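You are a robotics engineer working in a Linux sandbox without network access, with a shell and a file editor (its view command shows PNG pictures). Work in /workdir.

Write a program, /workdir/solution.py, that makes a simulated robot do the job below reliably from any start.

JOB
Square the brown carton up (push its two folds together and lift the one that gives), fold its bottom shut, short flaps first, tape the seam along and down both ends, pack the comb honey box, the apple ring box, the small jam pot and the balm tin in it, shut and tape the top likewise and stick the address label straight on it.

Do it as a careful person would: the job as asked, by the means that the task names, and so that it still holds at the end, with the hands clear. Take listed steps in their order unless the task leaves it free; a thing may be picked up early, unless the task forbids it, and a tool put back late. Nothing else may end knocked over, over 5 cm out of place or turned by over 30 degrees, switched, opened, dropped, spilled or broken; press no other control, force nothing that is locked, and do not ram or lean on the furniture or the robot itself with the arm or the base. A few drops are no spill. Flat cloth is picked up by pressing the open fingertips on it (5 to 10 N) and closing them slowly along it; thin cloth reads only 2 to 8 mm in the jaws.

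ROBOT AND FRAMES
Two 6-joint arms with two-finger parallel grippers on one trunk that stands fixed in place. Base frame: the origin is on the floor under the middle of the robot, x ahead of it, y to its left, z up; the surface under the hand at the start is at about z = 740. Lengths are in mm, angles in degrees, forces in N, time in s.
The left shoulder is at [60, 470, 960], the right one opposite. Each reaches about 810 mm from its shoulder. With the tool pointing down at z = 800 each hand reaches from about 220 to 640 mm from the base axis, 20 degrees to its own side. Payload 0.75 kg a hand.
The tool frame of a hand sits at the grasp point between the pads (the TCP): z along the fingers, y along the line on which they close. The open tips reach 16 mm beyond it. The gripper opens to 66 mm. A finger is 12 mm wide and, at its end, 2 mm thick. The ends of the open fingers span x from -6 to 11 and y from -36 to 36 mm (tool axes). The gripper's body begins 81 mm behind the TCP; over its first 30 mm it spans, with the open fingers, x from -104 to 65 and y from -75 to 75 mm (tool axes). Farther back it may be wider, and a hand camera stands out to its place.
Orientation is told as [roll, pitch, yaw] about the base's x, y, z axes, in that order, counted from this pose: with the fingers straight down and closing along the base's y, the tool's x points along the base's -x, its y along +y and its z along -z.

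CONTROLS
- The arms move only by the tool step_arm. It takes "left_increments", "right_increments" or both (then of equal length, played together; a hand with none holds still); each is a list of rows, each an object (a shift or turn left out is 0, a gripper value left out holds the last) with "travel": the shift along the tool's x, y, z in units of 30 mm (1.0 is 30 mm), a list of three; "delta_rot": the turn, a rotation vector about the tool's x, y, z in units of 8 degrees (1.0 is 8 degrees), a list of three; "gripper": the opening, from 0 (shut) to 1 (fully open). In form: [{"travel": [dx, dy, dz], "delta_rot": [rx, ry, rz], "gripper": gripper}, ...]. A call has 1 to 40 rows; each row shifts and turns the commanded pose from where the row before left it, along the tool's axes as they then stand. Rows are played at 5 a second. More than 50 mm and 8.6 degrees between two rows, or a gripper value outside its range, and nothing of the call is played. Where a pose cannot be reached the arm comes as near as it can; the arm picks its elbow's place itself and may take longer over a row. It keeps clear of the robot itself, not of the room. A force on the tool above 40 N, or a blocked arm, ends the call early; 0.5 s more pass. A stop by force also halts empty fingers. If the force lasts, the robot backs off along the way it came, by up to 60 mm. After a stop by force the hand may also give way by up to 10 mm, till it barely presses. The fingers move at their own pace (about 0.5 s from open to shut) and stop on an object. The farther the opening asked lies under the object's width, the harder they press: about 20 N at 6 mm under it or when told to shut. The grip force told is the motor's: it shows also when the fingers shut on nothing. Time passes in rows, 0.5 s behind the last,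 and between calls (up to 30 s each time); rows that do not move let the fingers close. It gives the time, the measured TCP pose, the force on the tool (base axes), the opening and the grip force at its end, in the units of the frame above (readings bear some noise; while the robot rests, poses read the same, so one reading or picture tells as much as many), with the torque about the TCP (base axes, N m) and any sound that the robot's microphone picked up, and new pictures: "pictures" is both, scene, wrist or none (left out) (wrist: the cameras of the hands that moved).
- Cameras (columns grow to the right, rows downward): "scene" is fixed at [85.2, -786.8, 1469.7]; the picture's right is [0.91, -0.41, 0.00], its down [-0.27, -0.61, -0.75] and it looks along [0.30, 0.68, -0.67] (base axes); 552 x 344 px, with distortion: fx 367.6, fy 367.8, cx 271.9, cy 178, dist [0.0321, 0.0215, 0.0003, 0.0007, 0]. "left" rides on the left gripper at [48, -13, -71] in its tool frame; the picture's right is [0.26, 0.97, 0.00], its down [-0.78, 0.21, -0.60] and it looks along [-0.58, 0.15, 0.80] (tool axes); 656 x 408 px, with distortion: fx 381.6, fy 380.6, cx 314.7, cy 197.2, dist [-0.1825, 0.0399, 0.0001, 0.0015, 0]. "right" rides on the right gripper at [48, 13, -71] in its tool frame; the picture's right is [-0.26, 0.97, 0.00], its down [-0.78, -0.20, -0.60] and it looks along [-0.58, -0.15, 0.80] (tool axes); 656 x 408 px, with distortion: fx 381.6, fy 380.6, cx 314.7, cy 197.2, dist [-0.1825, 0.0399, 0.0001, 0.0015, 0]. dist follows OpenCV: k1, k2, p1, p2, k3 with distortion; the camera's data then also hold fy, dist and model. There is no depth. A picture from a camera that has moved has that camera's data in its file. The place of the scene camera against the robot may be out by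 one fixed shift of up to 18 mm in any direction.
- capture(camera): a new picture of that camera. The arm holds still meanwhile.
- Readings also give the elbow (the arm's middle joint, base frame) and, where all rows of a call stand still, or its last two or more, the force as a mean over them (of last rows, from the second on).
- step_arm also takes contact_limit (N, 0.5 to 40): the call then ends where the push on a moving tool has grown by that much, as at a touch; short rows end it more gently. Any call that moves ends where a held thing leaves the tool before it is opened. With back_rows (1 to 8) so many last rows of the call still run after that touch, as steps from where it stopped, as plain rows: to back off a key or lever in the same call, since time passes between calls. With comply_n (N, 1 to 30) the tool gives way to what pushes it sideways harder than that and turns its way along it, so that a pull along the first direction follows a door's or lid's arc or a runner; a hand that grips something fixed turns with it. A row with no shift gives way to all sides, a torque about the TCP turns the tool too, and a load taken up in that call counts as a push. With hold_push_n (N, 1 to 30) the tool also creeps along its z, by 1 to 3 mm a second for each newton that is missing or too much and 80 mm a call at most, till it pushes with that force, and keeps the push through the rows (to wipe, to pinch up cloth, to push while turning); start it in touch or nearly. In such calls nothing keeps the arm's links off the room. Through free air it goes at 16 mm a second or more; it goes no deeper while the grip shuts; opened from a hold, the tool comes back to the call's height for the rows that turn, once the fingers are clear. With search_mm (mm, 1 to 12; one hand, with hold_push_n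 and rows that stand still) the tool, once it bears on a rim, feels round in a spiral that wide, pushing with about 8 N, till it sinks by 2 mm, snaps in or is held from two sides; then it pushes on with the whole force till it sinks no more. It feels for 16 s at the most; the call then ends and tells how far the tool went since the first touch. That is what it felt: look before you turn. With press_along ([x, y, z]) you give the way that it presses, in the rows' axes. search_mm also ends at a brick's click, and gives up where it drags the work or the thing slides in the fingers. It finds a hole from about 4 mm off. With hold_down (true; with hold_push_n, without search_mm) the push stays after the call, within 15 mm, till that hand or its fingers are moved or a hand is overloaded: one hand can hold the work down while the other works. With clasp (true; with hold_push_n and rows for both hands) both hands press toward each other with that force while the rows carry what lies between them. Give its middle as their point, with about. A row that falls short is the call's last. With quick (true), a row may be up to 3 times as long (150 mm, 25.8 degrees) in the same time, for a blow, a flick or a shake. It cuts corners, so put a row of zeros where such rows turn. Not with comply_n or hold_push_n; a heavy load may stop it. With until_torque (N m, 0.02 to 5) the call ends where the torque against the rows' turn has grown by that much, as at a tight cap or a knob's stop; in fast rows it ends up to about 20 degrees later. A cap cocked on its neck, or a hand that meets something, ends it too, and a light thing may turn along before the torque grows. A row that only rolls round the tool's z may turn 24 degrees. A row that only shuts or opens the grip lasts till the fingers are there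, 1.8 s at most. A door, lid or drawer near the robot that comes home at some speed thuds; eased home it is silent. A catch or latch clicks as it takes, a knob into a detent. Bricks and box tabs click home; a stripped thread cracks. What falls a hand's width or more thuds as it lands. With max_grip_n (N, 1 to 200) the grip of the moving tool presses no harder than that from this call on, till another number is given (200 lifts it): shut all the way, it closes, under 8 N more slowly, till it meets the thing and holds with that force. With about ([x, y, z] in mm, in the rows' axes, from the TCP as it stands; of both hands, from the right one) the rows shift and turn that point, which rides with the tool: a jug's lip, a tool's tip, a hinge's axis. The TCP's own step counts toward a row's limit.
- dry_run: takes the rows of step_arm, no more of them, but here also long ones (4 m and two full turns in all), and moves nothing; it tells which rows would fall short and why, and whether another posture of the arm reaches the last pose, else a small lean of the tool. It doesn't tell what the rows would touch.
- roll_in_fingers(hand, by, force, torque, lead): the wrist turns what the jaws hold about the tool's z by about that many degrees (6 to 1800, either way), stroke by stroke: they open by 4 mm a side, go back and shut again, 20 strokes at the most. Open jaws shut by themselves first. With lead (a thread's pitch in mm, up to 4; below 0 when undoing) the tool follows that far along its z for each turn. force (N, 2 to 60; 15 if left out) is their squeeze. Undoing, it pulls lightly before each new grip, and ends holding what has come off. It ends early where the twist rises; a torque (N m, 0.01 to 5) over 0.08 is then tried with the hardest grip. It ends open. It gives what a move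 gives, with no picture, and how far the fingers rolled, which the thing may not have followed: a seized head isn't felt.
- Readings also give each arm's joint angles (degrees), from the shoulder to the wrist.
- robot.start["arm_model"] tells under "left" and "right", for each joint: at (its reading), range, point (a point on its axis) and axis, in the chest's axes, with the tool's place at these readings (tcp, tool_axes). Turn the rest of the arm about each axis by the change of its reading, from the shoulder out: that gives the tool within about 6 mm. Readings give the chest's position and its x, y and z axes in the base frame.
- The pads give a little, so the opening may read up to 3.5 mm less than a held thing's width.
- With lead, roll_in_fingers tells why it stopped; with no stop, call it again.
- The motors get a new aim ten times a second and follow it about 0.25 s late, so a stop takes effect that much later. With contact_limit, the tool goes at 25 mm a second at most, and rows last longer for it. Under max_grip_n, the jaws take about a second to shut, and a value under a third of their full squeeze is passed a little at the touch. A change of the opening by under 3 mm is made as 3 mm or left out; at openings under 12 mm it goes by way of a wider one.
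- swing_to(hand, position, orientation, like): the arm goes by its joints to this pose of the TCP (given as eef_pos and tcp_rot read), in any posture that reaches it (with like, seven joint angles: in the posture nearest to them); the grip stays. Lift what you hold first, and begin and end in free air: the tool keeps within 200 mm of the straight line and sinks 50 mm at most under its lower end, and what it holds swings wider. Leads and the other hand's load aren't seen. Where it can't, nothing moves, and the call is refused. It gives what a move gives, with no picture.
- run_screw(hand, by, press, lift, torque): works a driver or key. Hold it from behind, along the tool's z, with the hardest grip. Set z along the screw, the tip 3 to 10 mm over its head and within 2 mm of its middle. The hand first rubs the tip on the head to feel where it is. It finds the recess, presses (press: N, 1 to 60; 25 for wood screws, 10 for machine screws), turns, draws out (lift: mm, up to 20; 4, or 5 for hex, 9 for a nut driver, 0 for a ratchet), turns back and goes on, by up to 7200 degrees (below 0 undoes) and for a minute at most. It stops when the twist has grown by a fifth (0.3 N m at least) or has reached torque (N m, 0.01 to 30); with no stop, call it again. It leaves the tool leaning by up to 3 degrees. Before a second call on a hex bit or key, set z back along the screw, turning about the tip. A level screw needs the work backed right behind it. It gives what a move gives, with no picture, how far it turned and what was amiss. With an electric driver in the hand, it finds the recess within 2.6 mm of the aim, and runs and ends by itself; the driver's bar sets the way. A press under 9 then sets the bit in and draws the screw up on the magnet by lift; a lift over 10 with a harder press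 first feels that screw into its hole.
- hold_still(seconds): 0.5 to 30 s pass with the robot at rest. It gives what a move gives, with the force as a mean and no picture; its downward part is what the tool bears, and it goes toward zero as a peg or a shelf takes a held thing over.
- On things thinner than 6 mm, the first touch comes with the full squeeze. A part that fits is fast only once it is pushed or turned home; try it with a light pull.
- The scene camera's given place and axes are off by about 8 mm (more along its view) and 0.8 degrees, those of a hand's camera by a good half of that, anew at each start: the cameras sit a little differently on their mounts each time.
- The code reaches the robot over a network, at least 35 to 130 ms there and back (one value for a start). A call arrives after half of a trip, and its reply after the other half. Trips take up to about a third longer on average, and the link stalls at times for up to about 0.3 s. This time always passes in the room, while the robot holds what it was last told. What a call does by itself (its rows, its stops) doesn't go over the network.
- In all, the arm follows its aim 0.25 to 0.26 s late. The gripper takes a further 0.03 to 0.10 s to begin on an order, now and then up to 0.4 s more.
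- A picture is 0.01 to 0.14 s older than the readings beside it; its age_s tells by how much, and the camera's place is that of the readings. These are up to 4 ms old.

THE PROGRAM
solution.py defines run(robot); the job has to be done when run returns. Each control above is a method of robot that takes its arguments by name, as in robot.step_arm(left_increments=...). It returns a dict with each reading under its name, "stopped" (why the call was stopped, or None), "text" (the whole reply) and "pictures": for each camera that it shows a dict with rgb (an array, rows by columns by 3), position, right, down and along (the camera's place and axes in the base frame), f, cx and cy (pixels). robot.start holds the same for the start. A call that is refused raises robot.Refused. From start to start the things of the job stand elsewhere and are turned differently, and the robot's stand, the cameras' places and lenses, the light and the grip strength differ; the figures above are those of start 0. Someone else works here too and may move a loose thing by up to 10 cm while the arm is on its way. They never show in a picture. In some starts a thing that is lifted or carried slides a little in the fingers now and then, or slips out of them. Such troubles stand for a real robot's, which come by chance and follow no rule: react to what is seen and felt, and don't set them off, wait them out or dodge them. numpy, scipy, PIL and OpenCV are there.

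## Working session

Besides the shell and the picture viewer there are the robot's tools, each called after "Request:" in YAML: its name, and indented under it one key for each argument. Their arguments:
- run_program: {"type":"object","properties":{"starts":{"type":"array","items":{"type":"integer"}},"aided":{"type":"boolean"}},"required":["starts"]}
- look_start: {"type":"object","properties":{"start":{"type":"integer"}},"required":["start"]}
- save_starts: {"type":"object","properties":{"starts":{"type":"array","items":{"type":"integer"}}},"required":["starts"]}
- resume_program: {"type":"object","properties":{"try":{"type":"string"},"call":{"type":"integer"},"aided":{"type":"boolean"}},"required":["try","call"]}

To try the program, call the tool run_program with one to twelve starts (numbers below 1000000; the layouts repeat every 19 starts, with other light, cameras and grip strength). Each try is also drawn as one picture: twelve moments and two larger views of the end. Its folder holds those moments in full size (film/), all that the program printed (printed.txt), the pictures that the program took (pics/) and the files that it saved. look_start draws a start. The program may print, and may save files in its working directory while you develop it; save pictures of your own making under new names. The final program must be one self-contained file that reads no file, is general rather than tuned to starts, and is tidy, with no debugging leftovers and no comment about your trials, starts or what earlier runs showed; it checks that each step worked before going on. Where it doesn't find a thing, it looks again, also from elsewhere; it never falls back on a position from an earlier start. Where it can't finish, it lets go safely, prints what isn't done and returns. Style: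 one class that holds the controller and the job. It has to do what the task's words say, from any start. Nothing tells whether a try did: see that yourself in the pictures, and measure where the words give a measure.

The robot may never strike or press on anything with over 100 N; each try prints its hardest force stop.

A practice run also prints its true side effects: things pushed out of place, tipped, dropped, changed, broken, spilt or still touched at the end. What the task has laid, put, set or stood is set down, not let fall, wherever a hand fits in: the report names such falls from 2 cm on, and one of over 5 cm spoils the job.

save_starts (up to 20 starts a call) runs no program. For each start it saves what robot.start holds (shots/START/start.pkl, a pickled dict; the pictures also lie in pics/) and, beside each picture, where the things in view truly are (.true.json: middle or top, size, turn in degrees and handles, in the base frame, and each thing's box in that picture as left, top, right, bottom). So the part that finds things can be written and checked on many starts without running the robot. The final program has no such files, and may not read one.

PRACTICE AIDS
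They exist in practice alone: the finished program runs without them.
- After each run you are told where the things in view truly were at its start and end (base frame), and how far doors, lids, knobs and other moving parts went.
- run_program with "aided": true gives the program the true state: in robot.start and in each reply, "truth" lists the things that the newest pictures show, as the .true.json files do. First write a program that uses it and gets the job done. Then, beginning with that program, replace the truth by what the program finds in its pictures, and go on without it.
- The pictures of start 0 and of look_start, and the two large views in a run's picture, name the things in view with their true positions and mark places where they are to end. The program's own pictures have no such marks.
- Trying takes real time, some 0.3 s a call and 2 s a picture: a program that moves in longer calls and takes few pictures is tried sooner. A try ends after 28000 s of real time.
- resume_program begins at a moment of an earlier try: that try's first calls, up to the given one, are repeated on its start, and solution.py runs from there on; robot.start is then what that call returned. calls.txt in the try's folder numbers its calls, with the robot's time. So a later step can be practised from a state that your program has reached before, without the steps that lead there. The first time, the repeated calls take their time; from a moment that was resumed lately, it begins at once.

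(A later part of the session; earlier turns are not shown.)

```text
truly, at the start (base frame, mm): brown carton middle [360.0, -194.0, 742.0], turned -96.0 degrees; comb honey box middle [378.0, 58.0, 755.0], turned -106.0 degrees; brown carton inside top [315.0, -189.0, 828.0], turned -96.0 degrees; apple ring box middle [258.0, 269.0, 758.0], turned 93.0 degrees; small jam pot middle [231.0, -19.0, 759.0], turned -93.0 degrees; balm tin middle [225.0, 62.0, 753.0], turned 27.0 degrees; address label middle [506.0, 46.0, 815.0], turned -61.0 degrees; brown carton back wall middle [342.0, -363.0, 752.0], turned to 178.0 degrees (shut 90.0, open 0.0); brown carton left wall middle [364.0, -159.0, 749.0], turned to 2.0 degrees (shut 90.0, open 0.0); brown carton back top flap middle [435.0, -373.0, 752.0], turned to 0.0 degrees (shut 90.0, open 0.0); brown carton front top flap middle [453.0, -204.0, 742.0], turned to 0.0 degrees (shut 90.0, open 0.0); brown carton left top flap middle [453.0, -169.0, 749.0], turned to 0.0 degrees (shut 90.0, open 0.0); brown carton back bottom flap middle [248.0, -353.0, 752.0], turned to 0.0 degrees (shut 90.0, open 0.0); brown carton front bottom flap middle [266.0, -184.0, 742.0], turned to 0.0 degrees (shut 90.0, open 0.0); brown carton left bottom flap middle [274.0, -149.0, 749.0], turned to 0.0 degrees (shut 90.0, open 0.0); label feeder middle [529.0, 58.0, 777.0], turned -61.0 degrees
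truly, at the end (base frame, mm): brown carton middle [288.0, -233.0, 876.0], turned -65.0 degrees; comb honey box middle [378.0, 58.0, 755.0], turned -106.0 degrees; brown carton inside top [367.0, -197.0, 921.0], turned -65.0 degrees; apple ring box middle [258.0, 269.0, 758.0], turned 93.0 degrees; small jam pot middle [230.0, -18.0, 759.0], turned -95.0 degrees; balm tin middle [225.0, 62.0, 753.0], turned 27.0 degrees; address label middle [506.0, 46.0, 815.0], turned -61.0 degrees; brown carton right bottom flap middle [402.0, -271.0, 923.0], turned to 90.0 degrees (shut 90.0, open 0.0); brown carton front bottom flap middle [327.0, -215.0, 927.0], turned to 90.2 degrees (shut 90.0, open 0.0); brown carton right wall middle [419.0, -311.0, 876.0], turned to 87.7 degrees (shut 90.0, open 0.0); brown carton back bottom flap middle [409.0, -185.0, 927.0], turned to 90.2 degrees (shut 90.0, open 0.0); brown carton left bottom flap middle [334.0, -129.0, 923.0], turned to 90.0 degrees (shut 90.0, open 0.0); brown carton back wall middle [449.0, -167.0, 876.0], turned to 92.3 degrees (shut 90.0, open 0.0); brown carton left wall middle [318.0, -89.0, 876.0], turned to 87.7 degrees (shut 90.0, open 0.0); brown carton front top flap middle [288.0, -233.0, 783.0], turned to 0.5 degrees (shut 90.0, open 0.0); brown carton back top flap middle [448.0, -167.0, 783.0], turned to 0.8 degrees (shut 90.0, open 0.0)
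truly, parts that move: brown carton back wall turns from 90 (shut) to 0 (open) degrees: 178 at the start, 45.5 to 178 on the way, 92.3 at the end; brown carton left wall turns from 90 (shut) to 0 (open) degrees: 2 at the start, 2 to 134.5 on the way, 87.7 at the end; brown carton back top flap turns from 90 (shut) to 0 (open) degrees: 0 at the start, -0.3 to 2.1 on the way, 0.8 at the end; brown carton front top flap turns from 90 (shut) to 0 (open) degrees: 0 at the start, -2.2 to 2.4 on the way, 0.5 at the end; brown carton left top flap turns from 90 (shut) to 0 (open) degrees: 0 at the start, 0 to 0.1 on the way, 0.1 at the end; brown carton back bottom flap turns from 90 (shut) to 0 (open) degrees: 0 at the start, -3.3 to 90.3 on the way, 90.2 at the end; brown carton front bottom flap turns from 90 (shut) to 0 (open) degrees: 0 at the start, -1.5 to 90.3 on the way, 90.2 at the end; brown carton left bottom flap turns from 90 (shut) to 0 (open) degrees: 0 at the start, 0 to 93.4 on the way, 90 at the end
Stopped: aim gun keeps failing. Not done: shut and tape bottom, turn carton over, pack goods, shut and tape top, put gun back, label carton

start 121: the program ran to its end; ended at 1459 s after 526 calls; force stops 0; side effects: none; picture: runs/072_start121/film.png
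truly, at the start (base frame, mm): brown carton middle [470.0, -139.0, 742.0], turned -98.0 degrees; comb honey box middle [339.0, 100.0, 755.0], turned -120.0 degrees; brown carton inside top [425.0, -133.0, 828.0], turned -98.0 degrees; apple ring box middle [471.0, 123.0, 758.0], turned 76.0 degrees; small jam pot middle [416.0, 277.0, 759.0], turned 4.0 degrees; balm tin middle [597.0, 286.0, 753.0], turned -86.0 degrees; address label middle [659.0, 148.0, 815.0], turned -121.0 degrees; brown carton left bottom flap middle [385.0, -92.0, 749.0], turned to 0.0 degrees (shut 90.0, open 0.0); brown carton front bottom flap middle [377.0, -127.0, 742.0], turned to 0.0 degrees (shut 90.0, open 0.0); brown carton left wall middle [474.0, -104.0, 749.0], turned to 2.0 degrees (shut 90.0, open 0.0); brown carton back bottom flap middle [354.0, -295.0, 752.0], turned to 0.0 degrees (shut 90.0, open 0.0); brown carton left top flap middle [563.0, -116.0, 749.0], turned to 0.0 degrees (shut 90.0, open 0.0); brown carton back wall middle [447.0, -308.0, 752.0], turned to 178.0 degrees (shut 90.0, open 0.0); brown carton front top flap middle [563.0, -152.0, 742.0], turned to 0.0 degrees (shut 90.0, open 0.0); brown carton back top flap middle [540.0, -320.0, 752.0], turned to 0.0 degrees (shut 90.0, open 0.0); label feeder middle [681.0, 134.0, 777.0], turned -121.0 degrees
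truly, at the end (base frame, mm): brown carton middle [452.0, -161.0, 792.0], turned -63.0 degrees; address label middle [416.0, -178.0, 845.0], turned -154.0 degrees; brown carton right top flap middle [410.0, -273.0, 839.0], turned to 89.9 degrees (shut 90.0, open 0.0); brown carton back top flap middle [337.0, -224.0, 843.0], turned to 90.1 degrees (shut 90.0, open 0.0); brown carton front top flap middle [413.0, -180.0, 843.0], turned to 90.2 degrees (shut 90.0, open 0.0); brown carton right wall middle [430.0, -311.0, 792.0], turned to 88.5 degrees (shut 90.0, open 0.0); brown carton back wall middle [299.0, -243.0, 792.0], turned to 91.5 degrees (shut 90.0, open 0.0); brown carton left top flap middle [341.0, -131.0, 839.0], turned to 89.9 degrees (shut 90.0, open 0.0); brown carton left wall middle [321.0, -93.0, 792.0], turned to 88.5 degrees (shut 90.0, open 0.0); red tape gun middle [537.0, -513.0, 769.0], turned 0.0 degrees
truly, parts that move: brown carton left bottom flap turns from 90 (shut) to 0 (open) degrees: 0 at the start, 0 to 96.1 on the way, 89.7 at the end; brown carton front bottom flap turns from 90 (shut) to 0 (open) degrees: 0 at the start, -1.5 to 90.3 on the way, 90 at the end; brown carton left wall turns from 90 (shut) to 0 (open) degrees: 2 at the start, 2 to 127.4 on the way, 88.5 at the end; brown carton back bottom flap turns from 90 (shut) to 0 (open) degrees: 0 at the start, -2 to 90.3 on the way, 90 at the end; brown carton left top flap turns from 90 (shut) to 0 (open) degrees: 0 at the start, 0 to 90 on the way, 89.9 at the end; brown carton back wall turns from 90 (shut) to 0 (open) degrees: 178 at the start, 52.6 to 178 on the way, 91.5 at the end; brown carton front top flap turns from 90 (shut) to 0 (open) degrees: 0 at the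 start, -2.7 to 90.3 on the way, 90.2 at the end; brown carton back top flap turns from 90 (shut) to 0 (open) degrees: 0 at the start, -0.4 to 90.3 on the way, 90.1 at the end

start 122: the program ran to its end; ended at 397 s after 138 calls; force stops 0; side effects: none; picture: runs/072_start122/film.png
truly, at the start (base frame, mm): brown carton middle [375.0, -170.0, 742.0], turned -70.0 degrees; comb honey box middle [359.0, 90.0, 755.0], turned -89.0 degrees; brown carton inside top [333.0, -185.0, 828.0], turned -70.0 degrees; apple ring box middle [442.0, 56.0, 758.0], turned -71.0 degrees; small jam pot middle [336.0, 205.0, 759.0], turned 107.0 degrees; balm tin middle [434.0, 209.0, 753.0], turned 89.0 degrees; address label middle [570.0, 88.0, 815.0], turned -68.0 degrees; brown carton back wall middle [432.0, -330.0, 752.0], turned to 178.0 degrees (shut 90.0, open 0.0); brown carton back top flap middle [520.0, -298.0, 752.0], turned to 0.0 degrees (shut 90.0, open 0.0); brown carton right wall middle [444.0, -363.0, 745.0], turned to 2.0 degrees (shut 90.0, open 0.0); brown carton right top flap middle [528.0, -333.0, 745.0], turned to -0.0 degrees (shut 90.0, open 0.0); brown carton back bottom flap middle [343.0, -361.0, 752.0], turned to 0.0 degrees (shut 90.0, open 0.0); brown carton right bottom flap middle [359.0, -393.0, 745.0], turned to -0.0 degrees (shut 90.0, open 0.0); brown carton front top flap middle [463.0, -138.0, 742.0], turned to 0.0 degrees (shut 90.0, open 0.0); brown carton left wall middle [363.0, -137.0, 749.0], turned to 2.0 degrees (shut 90.0, open 0.0); brown carton left top flap middle [448.0, -107.0, 749.0], turned to 0.0 degrees (shut 90.0, open 0.0)
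truly, at the end (base frame, mm): brown carton middle [288.0, -222.0, 876.0], turned -70.0 degrees; comb honey box middle [359.0, 90.0, 755.0], turned -89.0 degrees; brown carton inside top [369.0, -192.0, 921.0], turned -70.0 degrees; apple ring box middle [442.0, 56.0, 758.0], turned -71.0 degrees; small jam pot middle [336.0, 205.0, 759.0], turned 107.0 degrees; balm tin middle [434.0, 209.0, 753.0], turned 89.0 degrees; address label middle [570.0, 88.0, 815.0], turned -68.0 degrees; brown carton right bottom flap middle [397.0, -266.0, 923.0], turned to 90.0 degrees (shut 90.0, open 0.0); brown carton front bottom flap middle [328.0, -207.0, 927.0], turned to 90.3 degrees (shut 90.0, open 0.0); brown carton right wall middle [412.0, -306.0, 876.0], turned to 89.9 degrees (shut 90.0, open 0.0); brown carton back bottom flap middle [410.0, -177.0, 927.0], turned to 90.3 degrees (shut 90.0, open 0.0); brown carton left bottom flap middle [342.0, -118.0, 923.0], turned to 90.0 degrees (shut 90.0, open 0.0); brown carton back wall middle [451.0, -162.0, 876.0], turned to 90.1 degrees (shut 90.0, open 0.0); brown carton right top flap middle [411.0, -306.0, 787.0], turned to 0.0 degrees (shut 90.0, open 0.0); brown carton left wall middle [327.0, -78.0, 876.0], turned to 89.9 degrees (shut 90.0, open 0.0); brown carton front top flap middle [289.0, -222.0, 783.0], turned to 1.2 degrees (shut 90.0, open 0.0)
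truly, parts that move: brown carton back wall turns from 90 (shut) to 0 (open) degrees: 178 at the start, 46.6 to 178 on the way, 90.1 at the end; brown carton back top flap turns from 90 (shut) to 0 (open) degrees: 0 at the start, -0.3 to 2.7 on the way, 0.8 at the end; brown carton right wall turns from 90 (shut) to 0 (open) degrees: 2 at the start, 2 to 133.4 on the way, 89.9 at the end; brown carton right top flap turns from 90 (shut) to 0 (open) degrees: -0 at the start, -0 to -0 on the way, 0 at the end; brown carton back bottom flap turns from 90 (shut) to 0 (open) degrees: 0 at the start, -2.3 to 90.3 on the way, 90.3 at the end; brown carton right bottom flap turns from 90 (shut) to 0 (open) degrees: -0 at the start, -0 to 96.4 on the way, 90 at the end; brown carton front top flap turns from 90 (shut) to 0 (open) degrees: 0 at the start, -2.2 to 3.9 on the way, 1.2 at the end; brown carton left wall turns from 90 (shut) to 0 (open) degrees: 2 at the start, 2 to 133.4 on the way, 89.9 at the end
Stopped: there is no room to end tape. Not done: shut and tape bottom, turn carton over, pack goods, shut and tape top, put gun back, label carton

start 123: the program ran to its end; ended at 361 s after 123 calls; force stops 0; side effects: none; picture: runs/072_start123/film.png
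truly, at the start (base frame, mm): brown carton middle [358.0, -145.0, 742.0], turned -90.0 degrees; comb honey box middle [360.0, 163.0, 755.0], turned 179.0 degrees; brown carton inside top [313.0, -145.0, 828.0], turned -90.0 degrees; apple ring box middle [274.0, 66.0, 758.0], turned -8.0 degrees; small jam pot middle [397.0, 267.0, 759.0], turned 163.0 degrees; balm tin middle [474.0, 223.0, 753.0], turned 88.0 degrees; address label middle [503.0, 100.0, 815.0], turned -90.0 degrees; brown carton left wall middle [358.0, -110.0, 749.0], turned to 2.0 degrees (shut 90.0, open 0.0); brown carton left bottom flap middle [268.0, -110.0, 749.0], turned to 0.0 degrees (shut 90.0, open 0.0); brown carton front bottom flap middle [264.0, -145.0, 742.0], turned to 0.0 degrees (shut 90.0, open 0.0); brown carton left top flap middle [448.0, -110.0, 749.0], turned to 0.0 degrees (shut 90.0, open 0.0); brown carton front top flap middle [452.0, -145.0, 742.0], turned to 0.0 degrees (shut 90.0, open 0.0); brown carton back wall middle [358.0, -315.0, 752.0], turned to 178.0 degrees (shut 90.0, open 0.0); brown carton back bottom flap middle [264.0, -315.0, 752.0], turned to 0.0 degrees (shut 90.0, open 0.0); brown carton back top flap middle [452.0, -315.0, 752.0], turned to 0.0 degrees (shut 90.0, open 0.0); brown carton right wall middle [358.0, -350.0, 745.0], turned to 2.0 degrees (shut 90.0, open 0.0)
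truly, at the end (base frame, mm): brown carton middle [288.0, -221.0, 876.0], turned -70.0 degrees; comb honey box middle [360.0, 163.0, 755.0], turned 179.0 degrees; brown carton inside top [369.0, -191.0, 921.0], turned -70.0 degrees; apple ring box middle [274.0, 66.0, 758.0], turned -8.0 degrees; balm tin middle [474.0, 223.0, 753.0], turned 88.0 degrees; address label middle [503.0, 100.0, 815.0], turned -90.0 degrees; brown carton right bottom flap middle [398.0, -265.0, 923.0], turned to 90.0 degrees (shut 90.0, open 0.0); brown carton front bottom flap middle [329.0, -206.0, 927.0], turned to 90.3 degrees (shut 90.0, open 0.0); brown carton right wall middle [412.0, -305.0, 876.0], turned to 89.4 degrees (shut 90.0, open 0.0); brown carton back bottom flap middle [411.0, -177.0, 927.0], turned to 90.3 degrees (shut 90.0, open 0.0); brown carton left bottom flap middle [342.0, -118.0, 923.0], turned to 90.0 degrees (shut 90.0, open 0.0); brown carton back wall middle [451.0, -162.0, 876.0], turned to 90.6 degrees (shut 90.0, open 0.0); brown carton right top flap middle [412.0, -306.0, 787.0], turned to 0.0 degrees (shut 90.0, open 0.0); brown carton left wall middle [327.0, -77.0, 876.0], turned to 89.4 degrees (shut 90.0, open 0.0); brown carton front top flap middle [289.0, -221.0, 783.0], turned to 0.9 degrees (shut 90.0, open 0.0); label feeder middle [529.0, 100.0, 777.0], turned -90.0 degrees
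truly, parts that move: brown carton left wall turns from 90 (shut) to 0 (open) degrees: 2 at the start, 2 to 135 on the way, 89.4 at the end; brown carton left bottom flap turns from 90 (shut) to 0 (open) degrees: 0 at the start, 0 to 95.5 on the way, 90 at the end; brown carton front bottom flap turns from 90 (shut) to 0 (open) degrees: 0 at the start, -1.5 to 90.3 on the way, 90.3 at the end; brown carton left top flap turns from 90 (shut) to 0 (open) degrees: 0 at the start, 0 to 0 on the way, -0 at the end; brown carton front top flap turns from 90 (shut) to 0 (open) degrees: 0 at the start, -3.8 to 3.7 on the way, 0.9 at the end; brown carton back wall turns from 90 (shut) to 0 (open) degrees: 178 at the start, 45 to 178 on the way, 90.6 at the end; brown carton back bottom flap turns from 90 (shut) to 0 (open) degrees: 0 at the start, -2.2 to 90.3 on the way, 90.3 at the end; brown carton back top flap turns from 90 (shut) to 0 (open) degrees: 0 at the start, -0.3 to 3 on the way, 2.1 at the end
Stopped: there is no room to end tape. Not done: shut and tape bottom, turn carton over, pack goods, shut and tape top, put gun back, label carton

start 124: the program ran to its end; ended at 388 s after 138 calls; force stops 0; side effects: none; picture: runs/072_start124/film.png
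truly, at the start (base frame, mm): brown carton middle [446.0, -108.0, 742.0], turned -95.0 degrees; comb honey box middle [247.0, 149.0, 755.0], turned -67.0 degrees; brown carton inside top [401.0, -104.0, 828.0], turned -95.0 degrees; apple ring box middle [388.0, 98.0, 758.0], turned -163.0 degrees; small jam pot middle [265.0, 49.0, 759.0], turned 26.0 degrees; balm tin middle [372.0, 335.0, 753.0], turned 168.0 degrees; address label middle [523.0, 155.0, 815.0], turned -78.0 degrees; brown carton front bottom flap middle [352.0, -99.0, 742.0], turned to 0.0 degrees (shut 90.0, open 0.0); brown carton back bottom flap middle [336.0, -268.0, 752.0], turned to 0.0 degrees (shut 90.0, open 0.0); brown carton left bottom flap middle [359.0, -64.0, 749.0], turned to 0.0 degrees (shut 90.0, open 0.0); brown carton right bottom flap middle [336.0, -304.0, 745.0], turned to -0.0 degrees (shut 90.0, open 0.0); brown carton back wall middle [429.0, -277.0, 752.0], turned to 178.0 degrees (shut 90.0, open 0.0); brown carton left wall middle [449.0, -73.0, 749.0], turned to 2.0 degrees (shut 90.0, open 0.0); brown carton right wall middle [426.0, -312.0, 745.0], turned to 2.0 degrees (shut 90.0, open 0.0); brown carton front top flap middle [539.0, -117.0, 742.0], turned to 0.0 degrees (shut 90.0, open 0.0); brown carton left top flap middle [538.0, -82.0, 749.0], turned to 0.0 degrees (shut 90.0, open 0.0)
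truly, at the end (base frame, mm): brown carton middle [288.0, -212.0, 876.0], turned -68.0 degrees; comb honey box middle [247.0, 149.0, 755.0], turned -67.0 degrees; brown carton inside top [368.0, -179.0, 921.0], turned -68.0 degrees; apple ring box middle [425.0, 185.0, 758.0], turned -164.0 degrees; small jam pot middle [265.0, 49.0, 759.0], turned 26.0 degrees; balm tin middle [372.0, 335.0, 753.0], turned 168.0 degrees; address label middle [523.0, 155.0, 815.0], turned -78.0 degrees; brown carton right bottom flap middle [399.0, -252.0, 923.0], turned to 90.0 degrees (shut 90.0, open 0.0); brown carton right wall middle [415.0, -292.0, 876.0], turned to 89.3 degrees (shut 90.0, open 0.0); brown carton front bottom flap middle [328.0, -195.0, 927.0], turned to 90.3 degrees (shut 90.0, open 0.0); brown carton back bottom flap middle [409.0, -164.0, 927.0], turned to 90.3 degrees (shut 90.0, open 0.0); brown carton left bottom flap middle [338.0, -107.0, 923.0], turned to 90.0 degrees (shut 90.0, open 0.0); brown carton back wall middle [449.0, -147.0, 876.0], turned to 90.7 degrees (shut 90.0, open 0.0); brown carton right top flap middle [415.0, -292.0, 787.0], turned to 0.0 degrees (shut 90.0, open 0.0); brown carton left wall middle [322.0, -67.0, 876.0], turned to 89.3 degrees (shut 90.0, open 0.0); brown carton front top flap middle [289.0, -211.0, 783.0], turned to 1.2 degrees (shut 90.0, open 0.0)
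truly, parts that move: brown carton front bottom flap turns from 90 (shut) to 0 (open) degrees: 0 at the start, -1.5 to 90.3 on the way, 90.3 at the end; brown carton back bottom flap turns from 90 (shut) to 0 (open) degrees: 0 at the start, -2.3 to 90.3 on the way, 90.3 at the end; brown carton left bottom flap turns from 90 (shut) to 0 (open) degrees: 0 at the start, 0 to 95.5 on the way, 90 at the end; brown carton right bottom flap turns from 90 (shut) to 0 (open) degrees: -0 at the start, -0 to 95.5 on the way, 90 at the end; brown carton back wall turns from 90 (shut) to 0 (open) degrees: 178 at the start, 46.9 to 178 on the way, 90.7 at the end; brown carton left wall turns from 90 (shut) to 0 (open) degrees: 2 at the start, 2 to 133.1 on the way, 89.3 at the end; brown carton right wall turns from 90 (shut) to 0 (open) degrees: 2 at the start, 2 to 133.1 on the way, 89.3 at the end; brown carton front top flap turns from 90 (shut) to 0 (open) degrees: 0 at the start, -3.7 to 4 on the way, 1.2 at the end
Stopped: there is no room to end tape. Not done: shut and tape bottom, turn carton over, pack goods, shut and tape top, put gun back, label carton

start 127: the program ran to its end; ended at 1252 s after 441 calls; force stops 0; side effects: none; picture: runs/072_start127/film.png
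truly, at the start (base frame, mm): brown carton middle [358.0, -45.0, 742.0], turned -90.0 degrees; comb honey box middle [356.0, 192.0, 755.0], turned -37.0 degrees; brown carton inside top [313.0, -45.0, 828.0], turned -90.0 degrees; apple ring box middle [335.0, 368.0, 758.0], turned -105.0 degrees; small jam pot middle [264.0, 253.0, 759.0], turned -7.0 degrees; balm tin middle [489.0, 321.0, 753.0], turned -103.0 degrees; address label middle [503.0, 200.0, 815.0], turned -90.0 degrees; brown carton left bottom flap middle [268.0, -10.0, 749.0], turned to 0.0 degrees (shut 90.0, open 0.0); brown carton front bottom flap middle [264.0, -45.0, 742.0], turned to 0.0 degrees (shut 90.0, open 0.0); brown carton left wall middle [358.0, -10.0, 749.0], turned to 2.0 degrees (shut 90.0, open 0.0); label feeder middle [529.0, 200.0, 777.0], turned -90.0 degrees; brown carton left top flap middle [448.0, -10.0, 749.0], turned to 0.0 degrees (shut 90.0, open 0.0); brown carton front top flap middle [452.0, -45.0, 742.0], turned to 0.0 degrees (shut 90.0, open 0.0); brown carton back bottom flap middle [264.0, -215.0, 752.0], turned to 0.0 degrees (shut 90.0, open 0.0); brown carton back wall middle [358.0, -215.0, 752.0], turned to 178.0 degrees (shut 90.0, open 0.0); brown carton right bottom flap middle [268.0, -250.0, 745.0], turned to -0.0 degrees (shut 90.0, open 0.0)
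truly, at the end (base frame, mm): brown carton middle [467.0, -164.0, 792.0], turned -65.0 degrees; address label middle [431.0, -182.0, 845.0], turned -155.0 degrees; brown carton right top flap middle [422.0, -274.0, 839.0], turned to 89.9 degrees (shut 90.0, open 0.0); brown carton back top flap middle [350.0, -223.0, 843.0], turned to 90.1 degrees (shut 90.0, open 0.0); brown carton front top flap middle [428.0, -182.0, 843.0], turned to 90.2 degrees (shut 90.0, open 0.0); brown carton right wall middle [441.0, -313.0, 792.0], turned to 88.7 degrees (shut 90.0, open 0.0); brown carton back wall middle [311.0, -242.0, 792.0], turned to 91.3 degrees (shut 90.0, open 0.0); brown carton left top flap middle [356.0, -131.0, 839.0], turned to 89.9 degrees (shut 90.0, open 0.0); red tape gun middle [394.0, -477.0, 769.0], turned 10.0 degrees; label feeder middle [529.0, 200.0, 777.0], turned -90.0 degrees; brown carton left wall middle [337.0, -93.0, 792.0], turned to 88.7 degrees (shut 90.0, open 0.0)
truly, parts that move: brown carton left bottom flap turns from 90 (shut) to 0 (open) degrees: 0 at the start, 0 to 95.8 on the way, 89.7 at the end; brown carton front bottom flap turns from 90 (shut) to 0 (open) degrees: 0 at the start, 0 to 90.3 on the way, 90 at the end; brown carton left wall turns from 90 (shut) to 0 (open) degrees: 2 at the start, 2 to 133.9 on the way, 88.7 at the end; brown carton left top flap turns from 90 (shut) to 0 (open) degrees: 0 at the start, -0.1 to 93.5 on the way, 89.9 at the end; brown carton front top flap turns from 90 (shut) to 0 (open) degrees: 0 at the start, -4.2 to 90.3 on the way, 90.2 at the end; brown carton back bottom flap turns from 90 (shut) to 0 (open) degrees: 0 at the start, -2.3 to 90.3 on the way, 90 at the end; brown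 carton back wall turns from 90 (shut) to 0 (open) degrees: 178 at the start, 46.1 to 178 on the way, 91.3 at the end; brown carton right bottom flap turns from 90 (shut) to 0 (open) degrees: -0 at the start, -0 to 96.7 on the way, 89.7 at the end

start 132: the program ran to its end; ended at 1356 s after 500 calls; force stops 3, the hardest at 47 N; side effects: none; picture: runs/072_start132/film.png
truly, at the start (base frame, mm): brown carton middle [358.0, -195.0, 742.0], turned -90.0 degrees; comb honey box middle [299.0, 5.0, 755.0], turned -4.0 degrees; brown carton inside top [313.0, -195.0, 828.0], turned -90.0 degrees; apple ring box middle [407.0, 37.0, 758.0], turned -71.0 degrees; small jam pot middle [415.0, 214.0, 759.0], turned 76.0 degrees; balm tin middle [308.0, 152.0, 753.0], turned 162.0 degrees; address label middle [503.0, 50.0, 815.0], turned -90.0 degrees; brown carton left wall middle [358.0, -160.0, 749.0], turned to 2.0 degrees (shut 90.0, open 0.0); brown carton back wall middle [358.0, -365.0, 752.0], turned to 178.0 degrees (shut 90.0, open 0.0); brown carton front bottom flap middle [264.0, -195.0, 742.0], turned to 0.0 degrees (shut 90.0, open 0.0); brown carton left bottom flap middle [268.0, -160.0, 749.0], turned to 0.0 degrees (shut 90.0, open 0.0); brown carton back bottom flap middle [264.0, -365.0, 752.0], turned to 0.0 degrees (shut 90.0, open 0.0); brown carton left top flap middle [448.0, -160.0, 749.0], turned to 0.0 degrees (shut 90.0, open 0.0); brown carton front top flap middle [452.0, -195.0, 742.0], turned to 0.0 degrees (shut 90.0, open 0.0); brown carton back top flap middle [452.0, -365.0, 752.0], turned to 0.0 degrees (shut 90.0, open 0.0); brown carton right wall middle [358.0, -400.0, 745.0], turned to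 2.0 degrees (shut 90.0, open 0.0)
truly, at the end (base frame, mm): brown carton middle [457.0, -185.0, 792.0], turned -70.0 degrees; address label middle [503.0, 50.0, 815.0], turned -90.0 degrees; brown carton right top flap middle [402.0, -291.0, 839.0], turned to 89.9 degrees (shut 90.0, open 0.0); brown carton back top flap middle [336.0, -235.0, 843.0], turned to 90.2 degrees (shut 90.0, open 0.0); brown carton front top flap middle [416.0, -200.0, 843.0], turned to 90.2 degrees (shut 90.0, open 0.0); brown carton right wall middle [418.0, -332.0, 792.0], turned to 88.3 degrees (shut 90.0, open 0.0); brown carton left top flap middle [350.0, -143.0, 839.0], turned to 89.9 degrees (shut 90.0, open 0.0); brown carton back wall middle [295.0, -249.0, 792.0], turned to 91.7 degrees (shut 90.0, open 0.0); label feeder middle [529.0, 50.0, 777.0], turned -90.0 degrees; brown carton left wall middle [334.0, -103.0, 792.0], turned to 88.3 degrees (shut 90.0, open 0.0)
truly, parts that move: brown carton left wall turns from 90 (shut) to 0 (open) degrees: 2 at the start, 2 to 133.5 on the way, 88.3 at the end; brown carton back wall turns from 90 (shut) to 0 (open) degrees: 178 at the start, 46.5 to 178 on the way, 91.7 at the end; brown carton front bottom flap turns from 90 (shut) to 0 (open) degrees: 0 at the start, -0.1 to 90.3 on the way, 90 at the end; brown carton left bottom flap turns from 90 (shut) to 0 (open) degrees: 0 at the start, 0 to 92.3 on the way, 89.7 at the end; brown carton back bottom flap turns from 90 (shut) to 0 (open) degrees: 0 at the start, -2.3 to 90.3 on the way, 90 at the end; brown carton left top flap turns from 90 (shut) to 0 (open) degrees: 0 at the start, 0 to 90.1 on the way, 89.9 at the end; brown carton front top flap turns from 90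 (shut) to 0 (open) degrees: 0 at the start, -3.5 to 90.3 on the way, 90.2 at the end; brown carton back top flap turns from 90 (shut) to 0 (open) degrees: 0 at the start, -0.2 to 90.3 on the way, 90.2 at the end
Stopped: stick label keeps failing. Not done: label carton

start 109: the program ran to its end; ended at 1359 s after 486 calls; force stops 0; side effects: none; picture: runs/072_start109/film.png
truly, at the start (base frame, mm): brown carton middle [321.0, -221.0, 742.0], turned -62.0 degrees; comb honey box middle [276.0, 1.0, 755.0], turned -122.0 degrees; brown carton inside top [281.0, -242.0, 828.0], turned -62.0 degrees; apple ring box middle [246.0, 182.0, 758.0], turned 151.0 degrees; small jam pot middle [367.0, 118.0, 759.0], turned -156.0 degrees; balm tin middle [451.0, 234.0, 753.0], turned 2.0 degrees; address label middle [490.0, 75.0, 815.0], turned -86.0 degrees; label feeder middle [516.0, 76.0, 777.0], turned -86.0 degrees; brown carton left wall middle [304.0, -190.0, 749.0], turned to 2.0 degrees (shut 90.0, open 0.0); brown carton left top flap middle [384.0, -149.0, 749.0], turned to 0.0 degrees (shut 90.0, open 0.0); brown carton front top flap middle [404.0, -178.0, 742.0], turned to 0.0 degrees (shut 90.0, open 0.0); brown carton left bottom flap middle [225.0, -232.0, 749.0], turned to 0.0 degrees (shut 90.0, open 0.0); brown carton front bottom flap middle [237.0, -265.0, 742.0], turned to 0.0 degrees (shut 90.0, open 0.0); brown carton back wall middle [399.0, -372.0, 752.0], turned to 178.0 degrees (shut 90.0, open 0.0); brown carton back top flap middle [482.0, -328.0, 752.0], turned to 0.0 degrees (shut 90.0, open 0.0); brown carton back bottom flap middle [316.0, -415.0, 752.0], turned to 0.0 degrees (shut 90.0, open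 0.0)
truly, at the end (base frame, mm): brown carton middle [456.0, -165.0, 792.0], turned -71.0 degrees; address label middle [415.0, -178.0, 845.0], turned -162.0 degrees; brown carton right top flap middle [399.0, -271.0, 839.0], turned to 89.9 degrees (shut 90.0, open 0.0); brown carton back top flap middle [335.0, -213.0, 843.0], turned to 90.2 degrees (shut 90.0, open 0.0); brown carton front top flap middle [416.0, -179.0, 843.0], turned to 90.2 degrees (shut 90.0, open 0.0); brown carton right wall middle [415.0, -311.0, 792.0], turned to 87.8 degrees (shut 90.0, open 0.0); brown carton back wall middle [294.0, -227.0, 792.0], turned to 92.2 degrees (shut 90.0, open 0.0); brown carton left top flap middle [351.0, -121.0, 839.0], turned to 89.9 degrees (shut 90.0, open 0.0); label feeder middle [516.0, 76.0, 777.0], turned -86.0 degrees; brown carton left wall middle [336.0, -81.0, 792.0], turned to 87.8 degrees (shut 90.0, open 0.0); red tape gun middle [362.0, -590.0, 769.0], turned 13.0 degrees
truly, parts that move: brown carton left wall turns from 90 (shut) to 0 (open) degrees: 2 at the start, 2 to 131.1 on the way, 87.8 at the end; brown carton left top flap turns from 90 (shut) to 0 (open) degrees: 0 at the start, -1.4 to 93 on the way, 89.9 at the end; brown carton front top flap turns from 90 (shut) to 0 (open) degrees: 0 at the start, -3.6 to 90.3 on the way, 90.2 at the end; brown carton left bottom flap turns from 90 (shut) to 0 (open) degrees: 0 at the start, -0.2 to 97.1 on the way, 89.7 at the end; brown carton front bottom flap turns from 90 (shut) to 0 (open) degrees: 0 at the start, 0 to 90.3 on the way, 90 at the end; brown carton back wall turns from 90 (shut) to 0 (open) degrees: 178 at the start, 48.9 to 178 on the way, 92.2 at the end; brown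 carton back top flap turns from 90 (shut) to 0 (open) degrees: 0 at the start, 0 to 90.3 on the way, 90.2 at the end; brown carton back bottom flap turns from 90 (shut) to 0 (open) degrees: 0 at the start, -2.2 to 90.3 on the way, 90 at the end

start 112: the program ran to its end; ended at 1164 s after 410 calls; force stops 0; side effects: none; picture: runs/072_start112/film.png
truly, at the start (base frame, mm): brown carton middle [317.0, -241.0, 742.0], turned -61.0 degrees; comb honey box middle [268.0, 29.0, 755.0], turned -77.0 degrees; brown carton inside top [277.0, -262.0, 828.0], turned -61.0 degrees; apple ring box middle [372.0, 75.0, 758.0], turned 63.0 degrees; small jam pot middle [285.0, 141.0, 759.0], turned -8.0 degrees; balm tin middle [500.0, 156.0, 753.0], turned -61.0 degrees; address label middle [514.0, 24.0, 815.0], turned -109.0 degrees; brown carton left wall middle [300.0, -210.0, 749.0], turned to 2.0 degrees (shut 90.0, open 0.0); brown carton front top flap middle [399.0, -196.0, 742.0], turned to 0.0 degrees (shut 90.0, open 0.0); brown carton left top flap middle [379.0, -167.0, 749.0], turned to 0.0 degrees (shut 90.0, open 0.0); brown carton back wall middle [398.0, -390.0, 752.0], turned to 178.0 degrees (shut 90.0, open 0.0); brown carton back top flap middle [480.0, -345.0, 752.0], turned to 0.0 degrees (shut 90.0, open 0.0); brown carton front bottom flap middle [234.0, -286.0, 742.0], turned to 0.0 degrees (shut 90.0, open 0.0); brown carton left bottom flap middle [221.0, -253.0, 749.0], turned to 0.0 degrees (shut 90.0, open 0.0); brown carton right wall middle [415.0, -421.0, 745.0], turned to 2.0 degrees (shut 90.0, open 0.0); brown carton back bottom flap middle [315.0, -435.0, 752.0], turned to 0.0 degrees (shut 90.0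, open 0.0)
truly, at the end (base frame, mm): brown carton middle [448.0, -166.0, 792.0], turned -69.0 degrees; address label middle [403.0, -181.0, 845.0], turned -159.0 degrees; brown carton right top flap middle [396.0, -273.0, 839.0], turned to 89.9 degrees (shut 90.0, open 0.0); brown carton back top flap middle [328.0, -217.0, 843.0], turned to 90.2 degrees (shut 90.0, open 0.0); brown carton front top flap middle [408.0, -182.0, 843.0], turned to 90.2 degrees (shut 90.0, open 0.0); brown carton right wall middle [412.0, -313.0, 792.0], turned to 88.8 degrees (shut 90.0, open 0.0); brown carton left top flap middle [340.0, -126.0, 839.0], turned to 89.9 degrees (shut 90.0, open 0.0); brown carton back wall middle [288.0, -233.0, 792.0], turned to 91.2 degrees (shut 90.0, open 0.0); brown carton left wall middle [324.0, -86.0, 792.0], turned to 88.8 degrees (shut 90.0, open 0.0); label feeder middle [539.0, 15.0, 777.0], turned -109.0 degrees; leaflet middle [704.0, -297.0, 873.0], turned -92.0 degrees
truly, parts that move: brown carton left wall turns from 90 (shut) to 0 (open) degrees: 2 at the start, 2 to 135 on the way, 88.8 at the end; brown carton front top flap turns from 90 (shut) to 0 (open) degrees: 0 at the start, -2.5 to 90.3 on the way, 90.2 at the end; brown carton left top flap turns from 90 (shut) to 0 (open) degrees: 0 at the start, 0 to 91.8 on the way, 89.9 at the end; brown carton back wall turns from 90 (shut) to 0 (open) degrees: 178 at the start, 45 to 178 on the way, 91.2 at the end; brown carton back top flap turns from 90 (shut) to 0 (open) degrees: 0 at the start, -0.9 to 90.3 on the way, 90.2 at the end; brown carton front bottom flap turns from 90 (shut) to 0 (open) degrees: 0 at the start, 0 to 90.3 on the way, 90 at the end; brown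 carton left bottom flap turns from 90 (shut) to 0 (open) degrees: 0 at the start, 0 to 95.2 on the way, 89.7 at the end; brown carton right wall turns from 90 (shut) to 0 (open) degrees: 2 at the start, 2 to 130.7 on the way, 88.8 at the end
```

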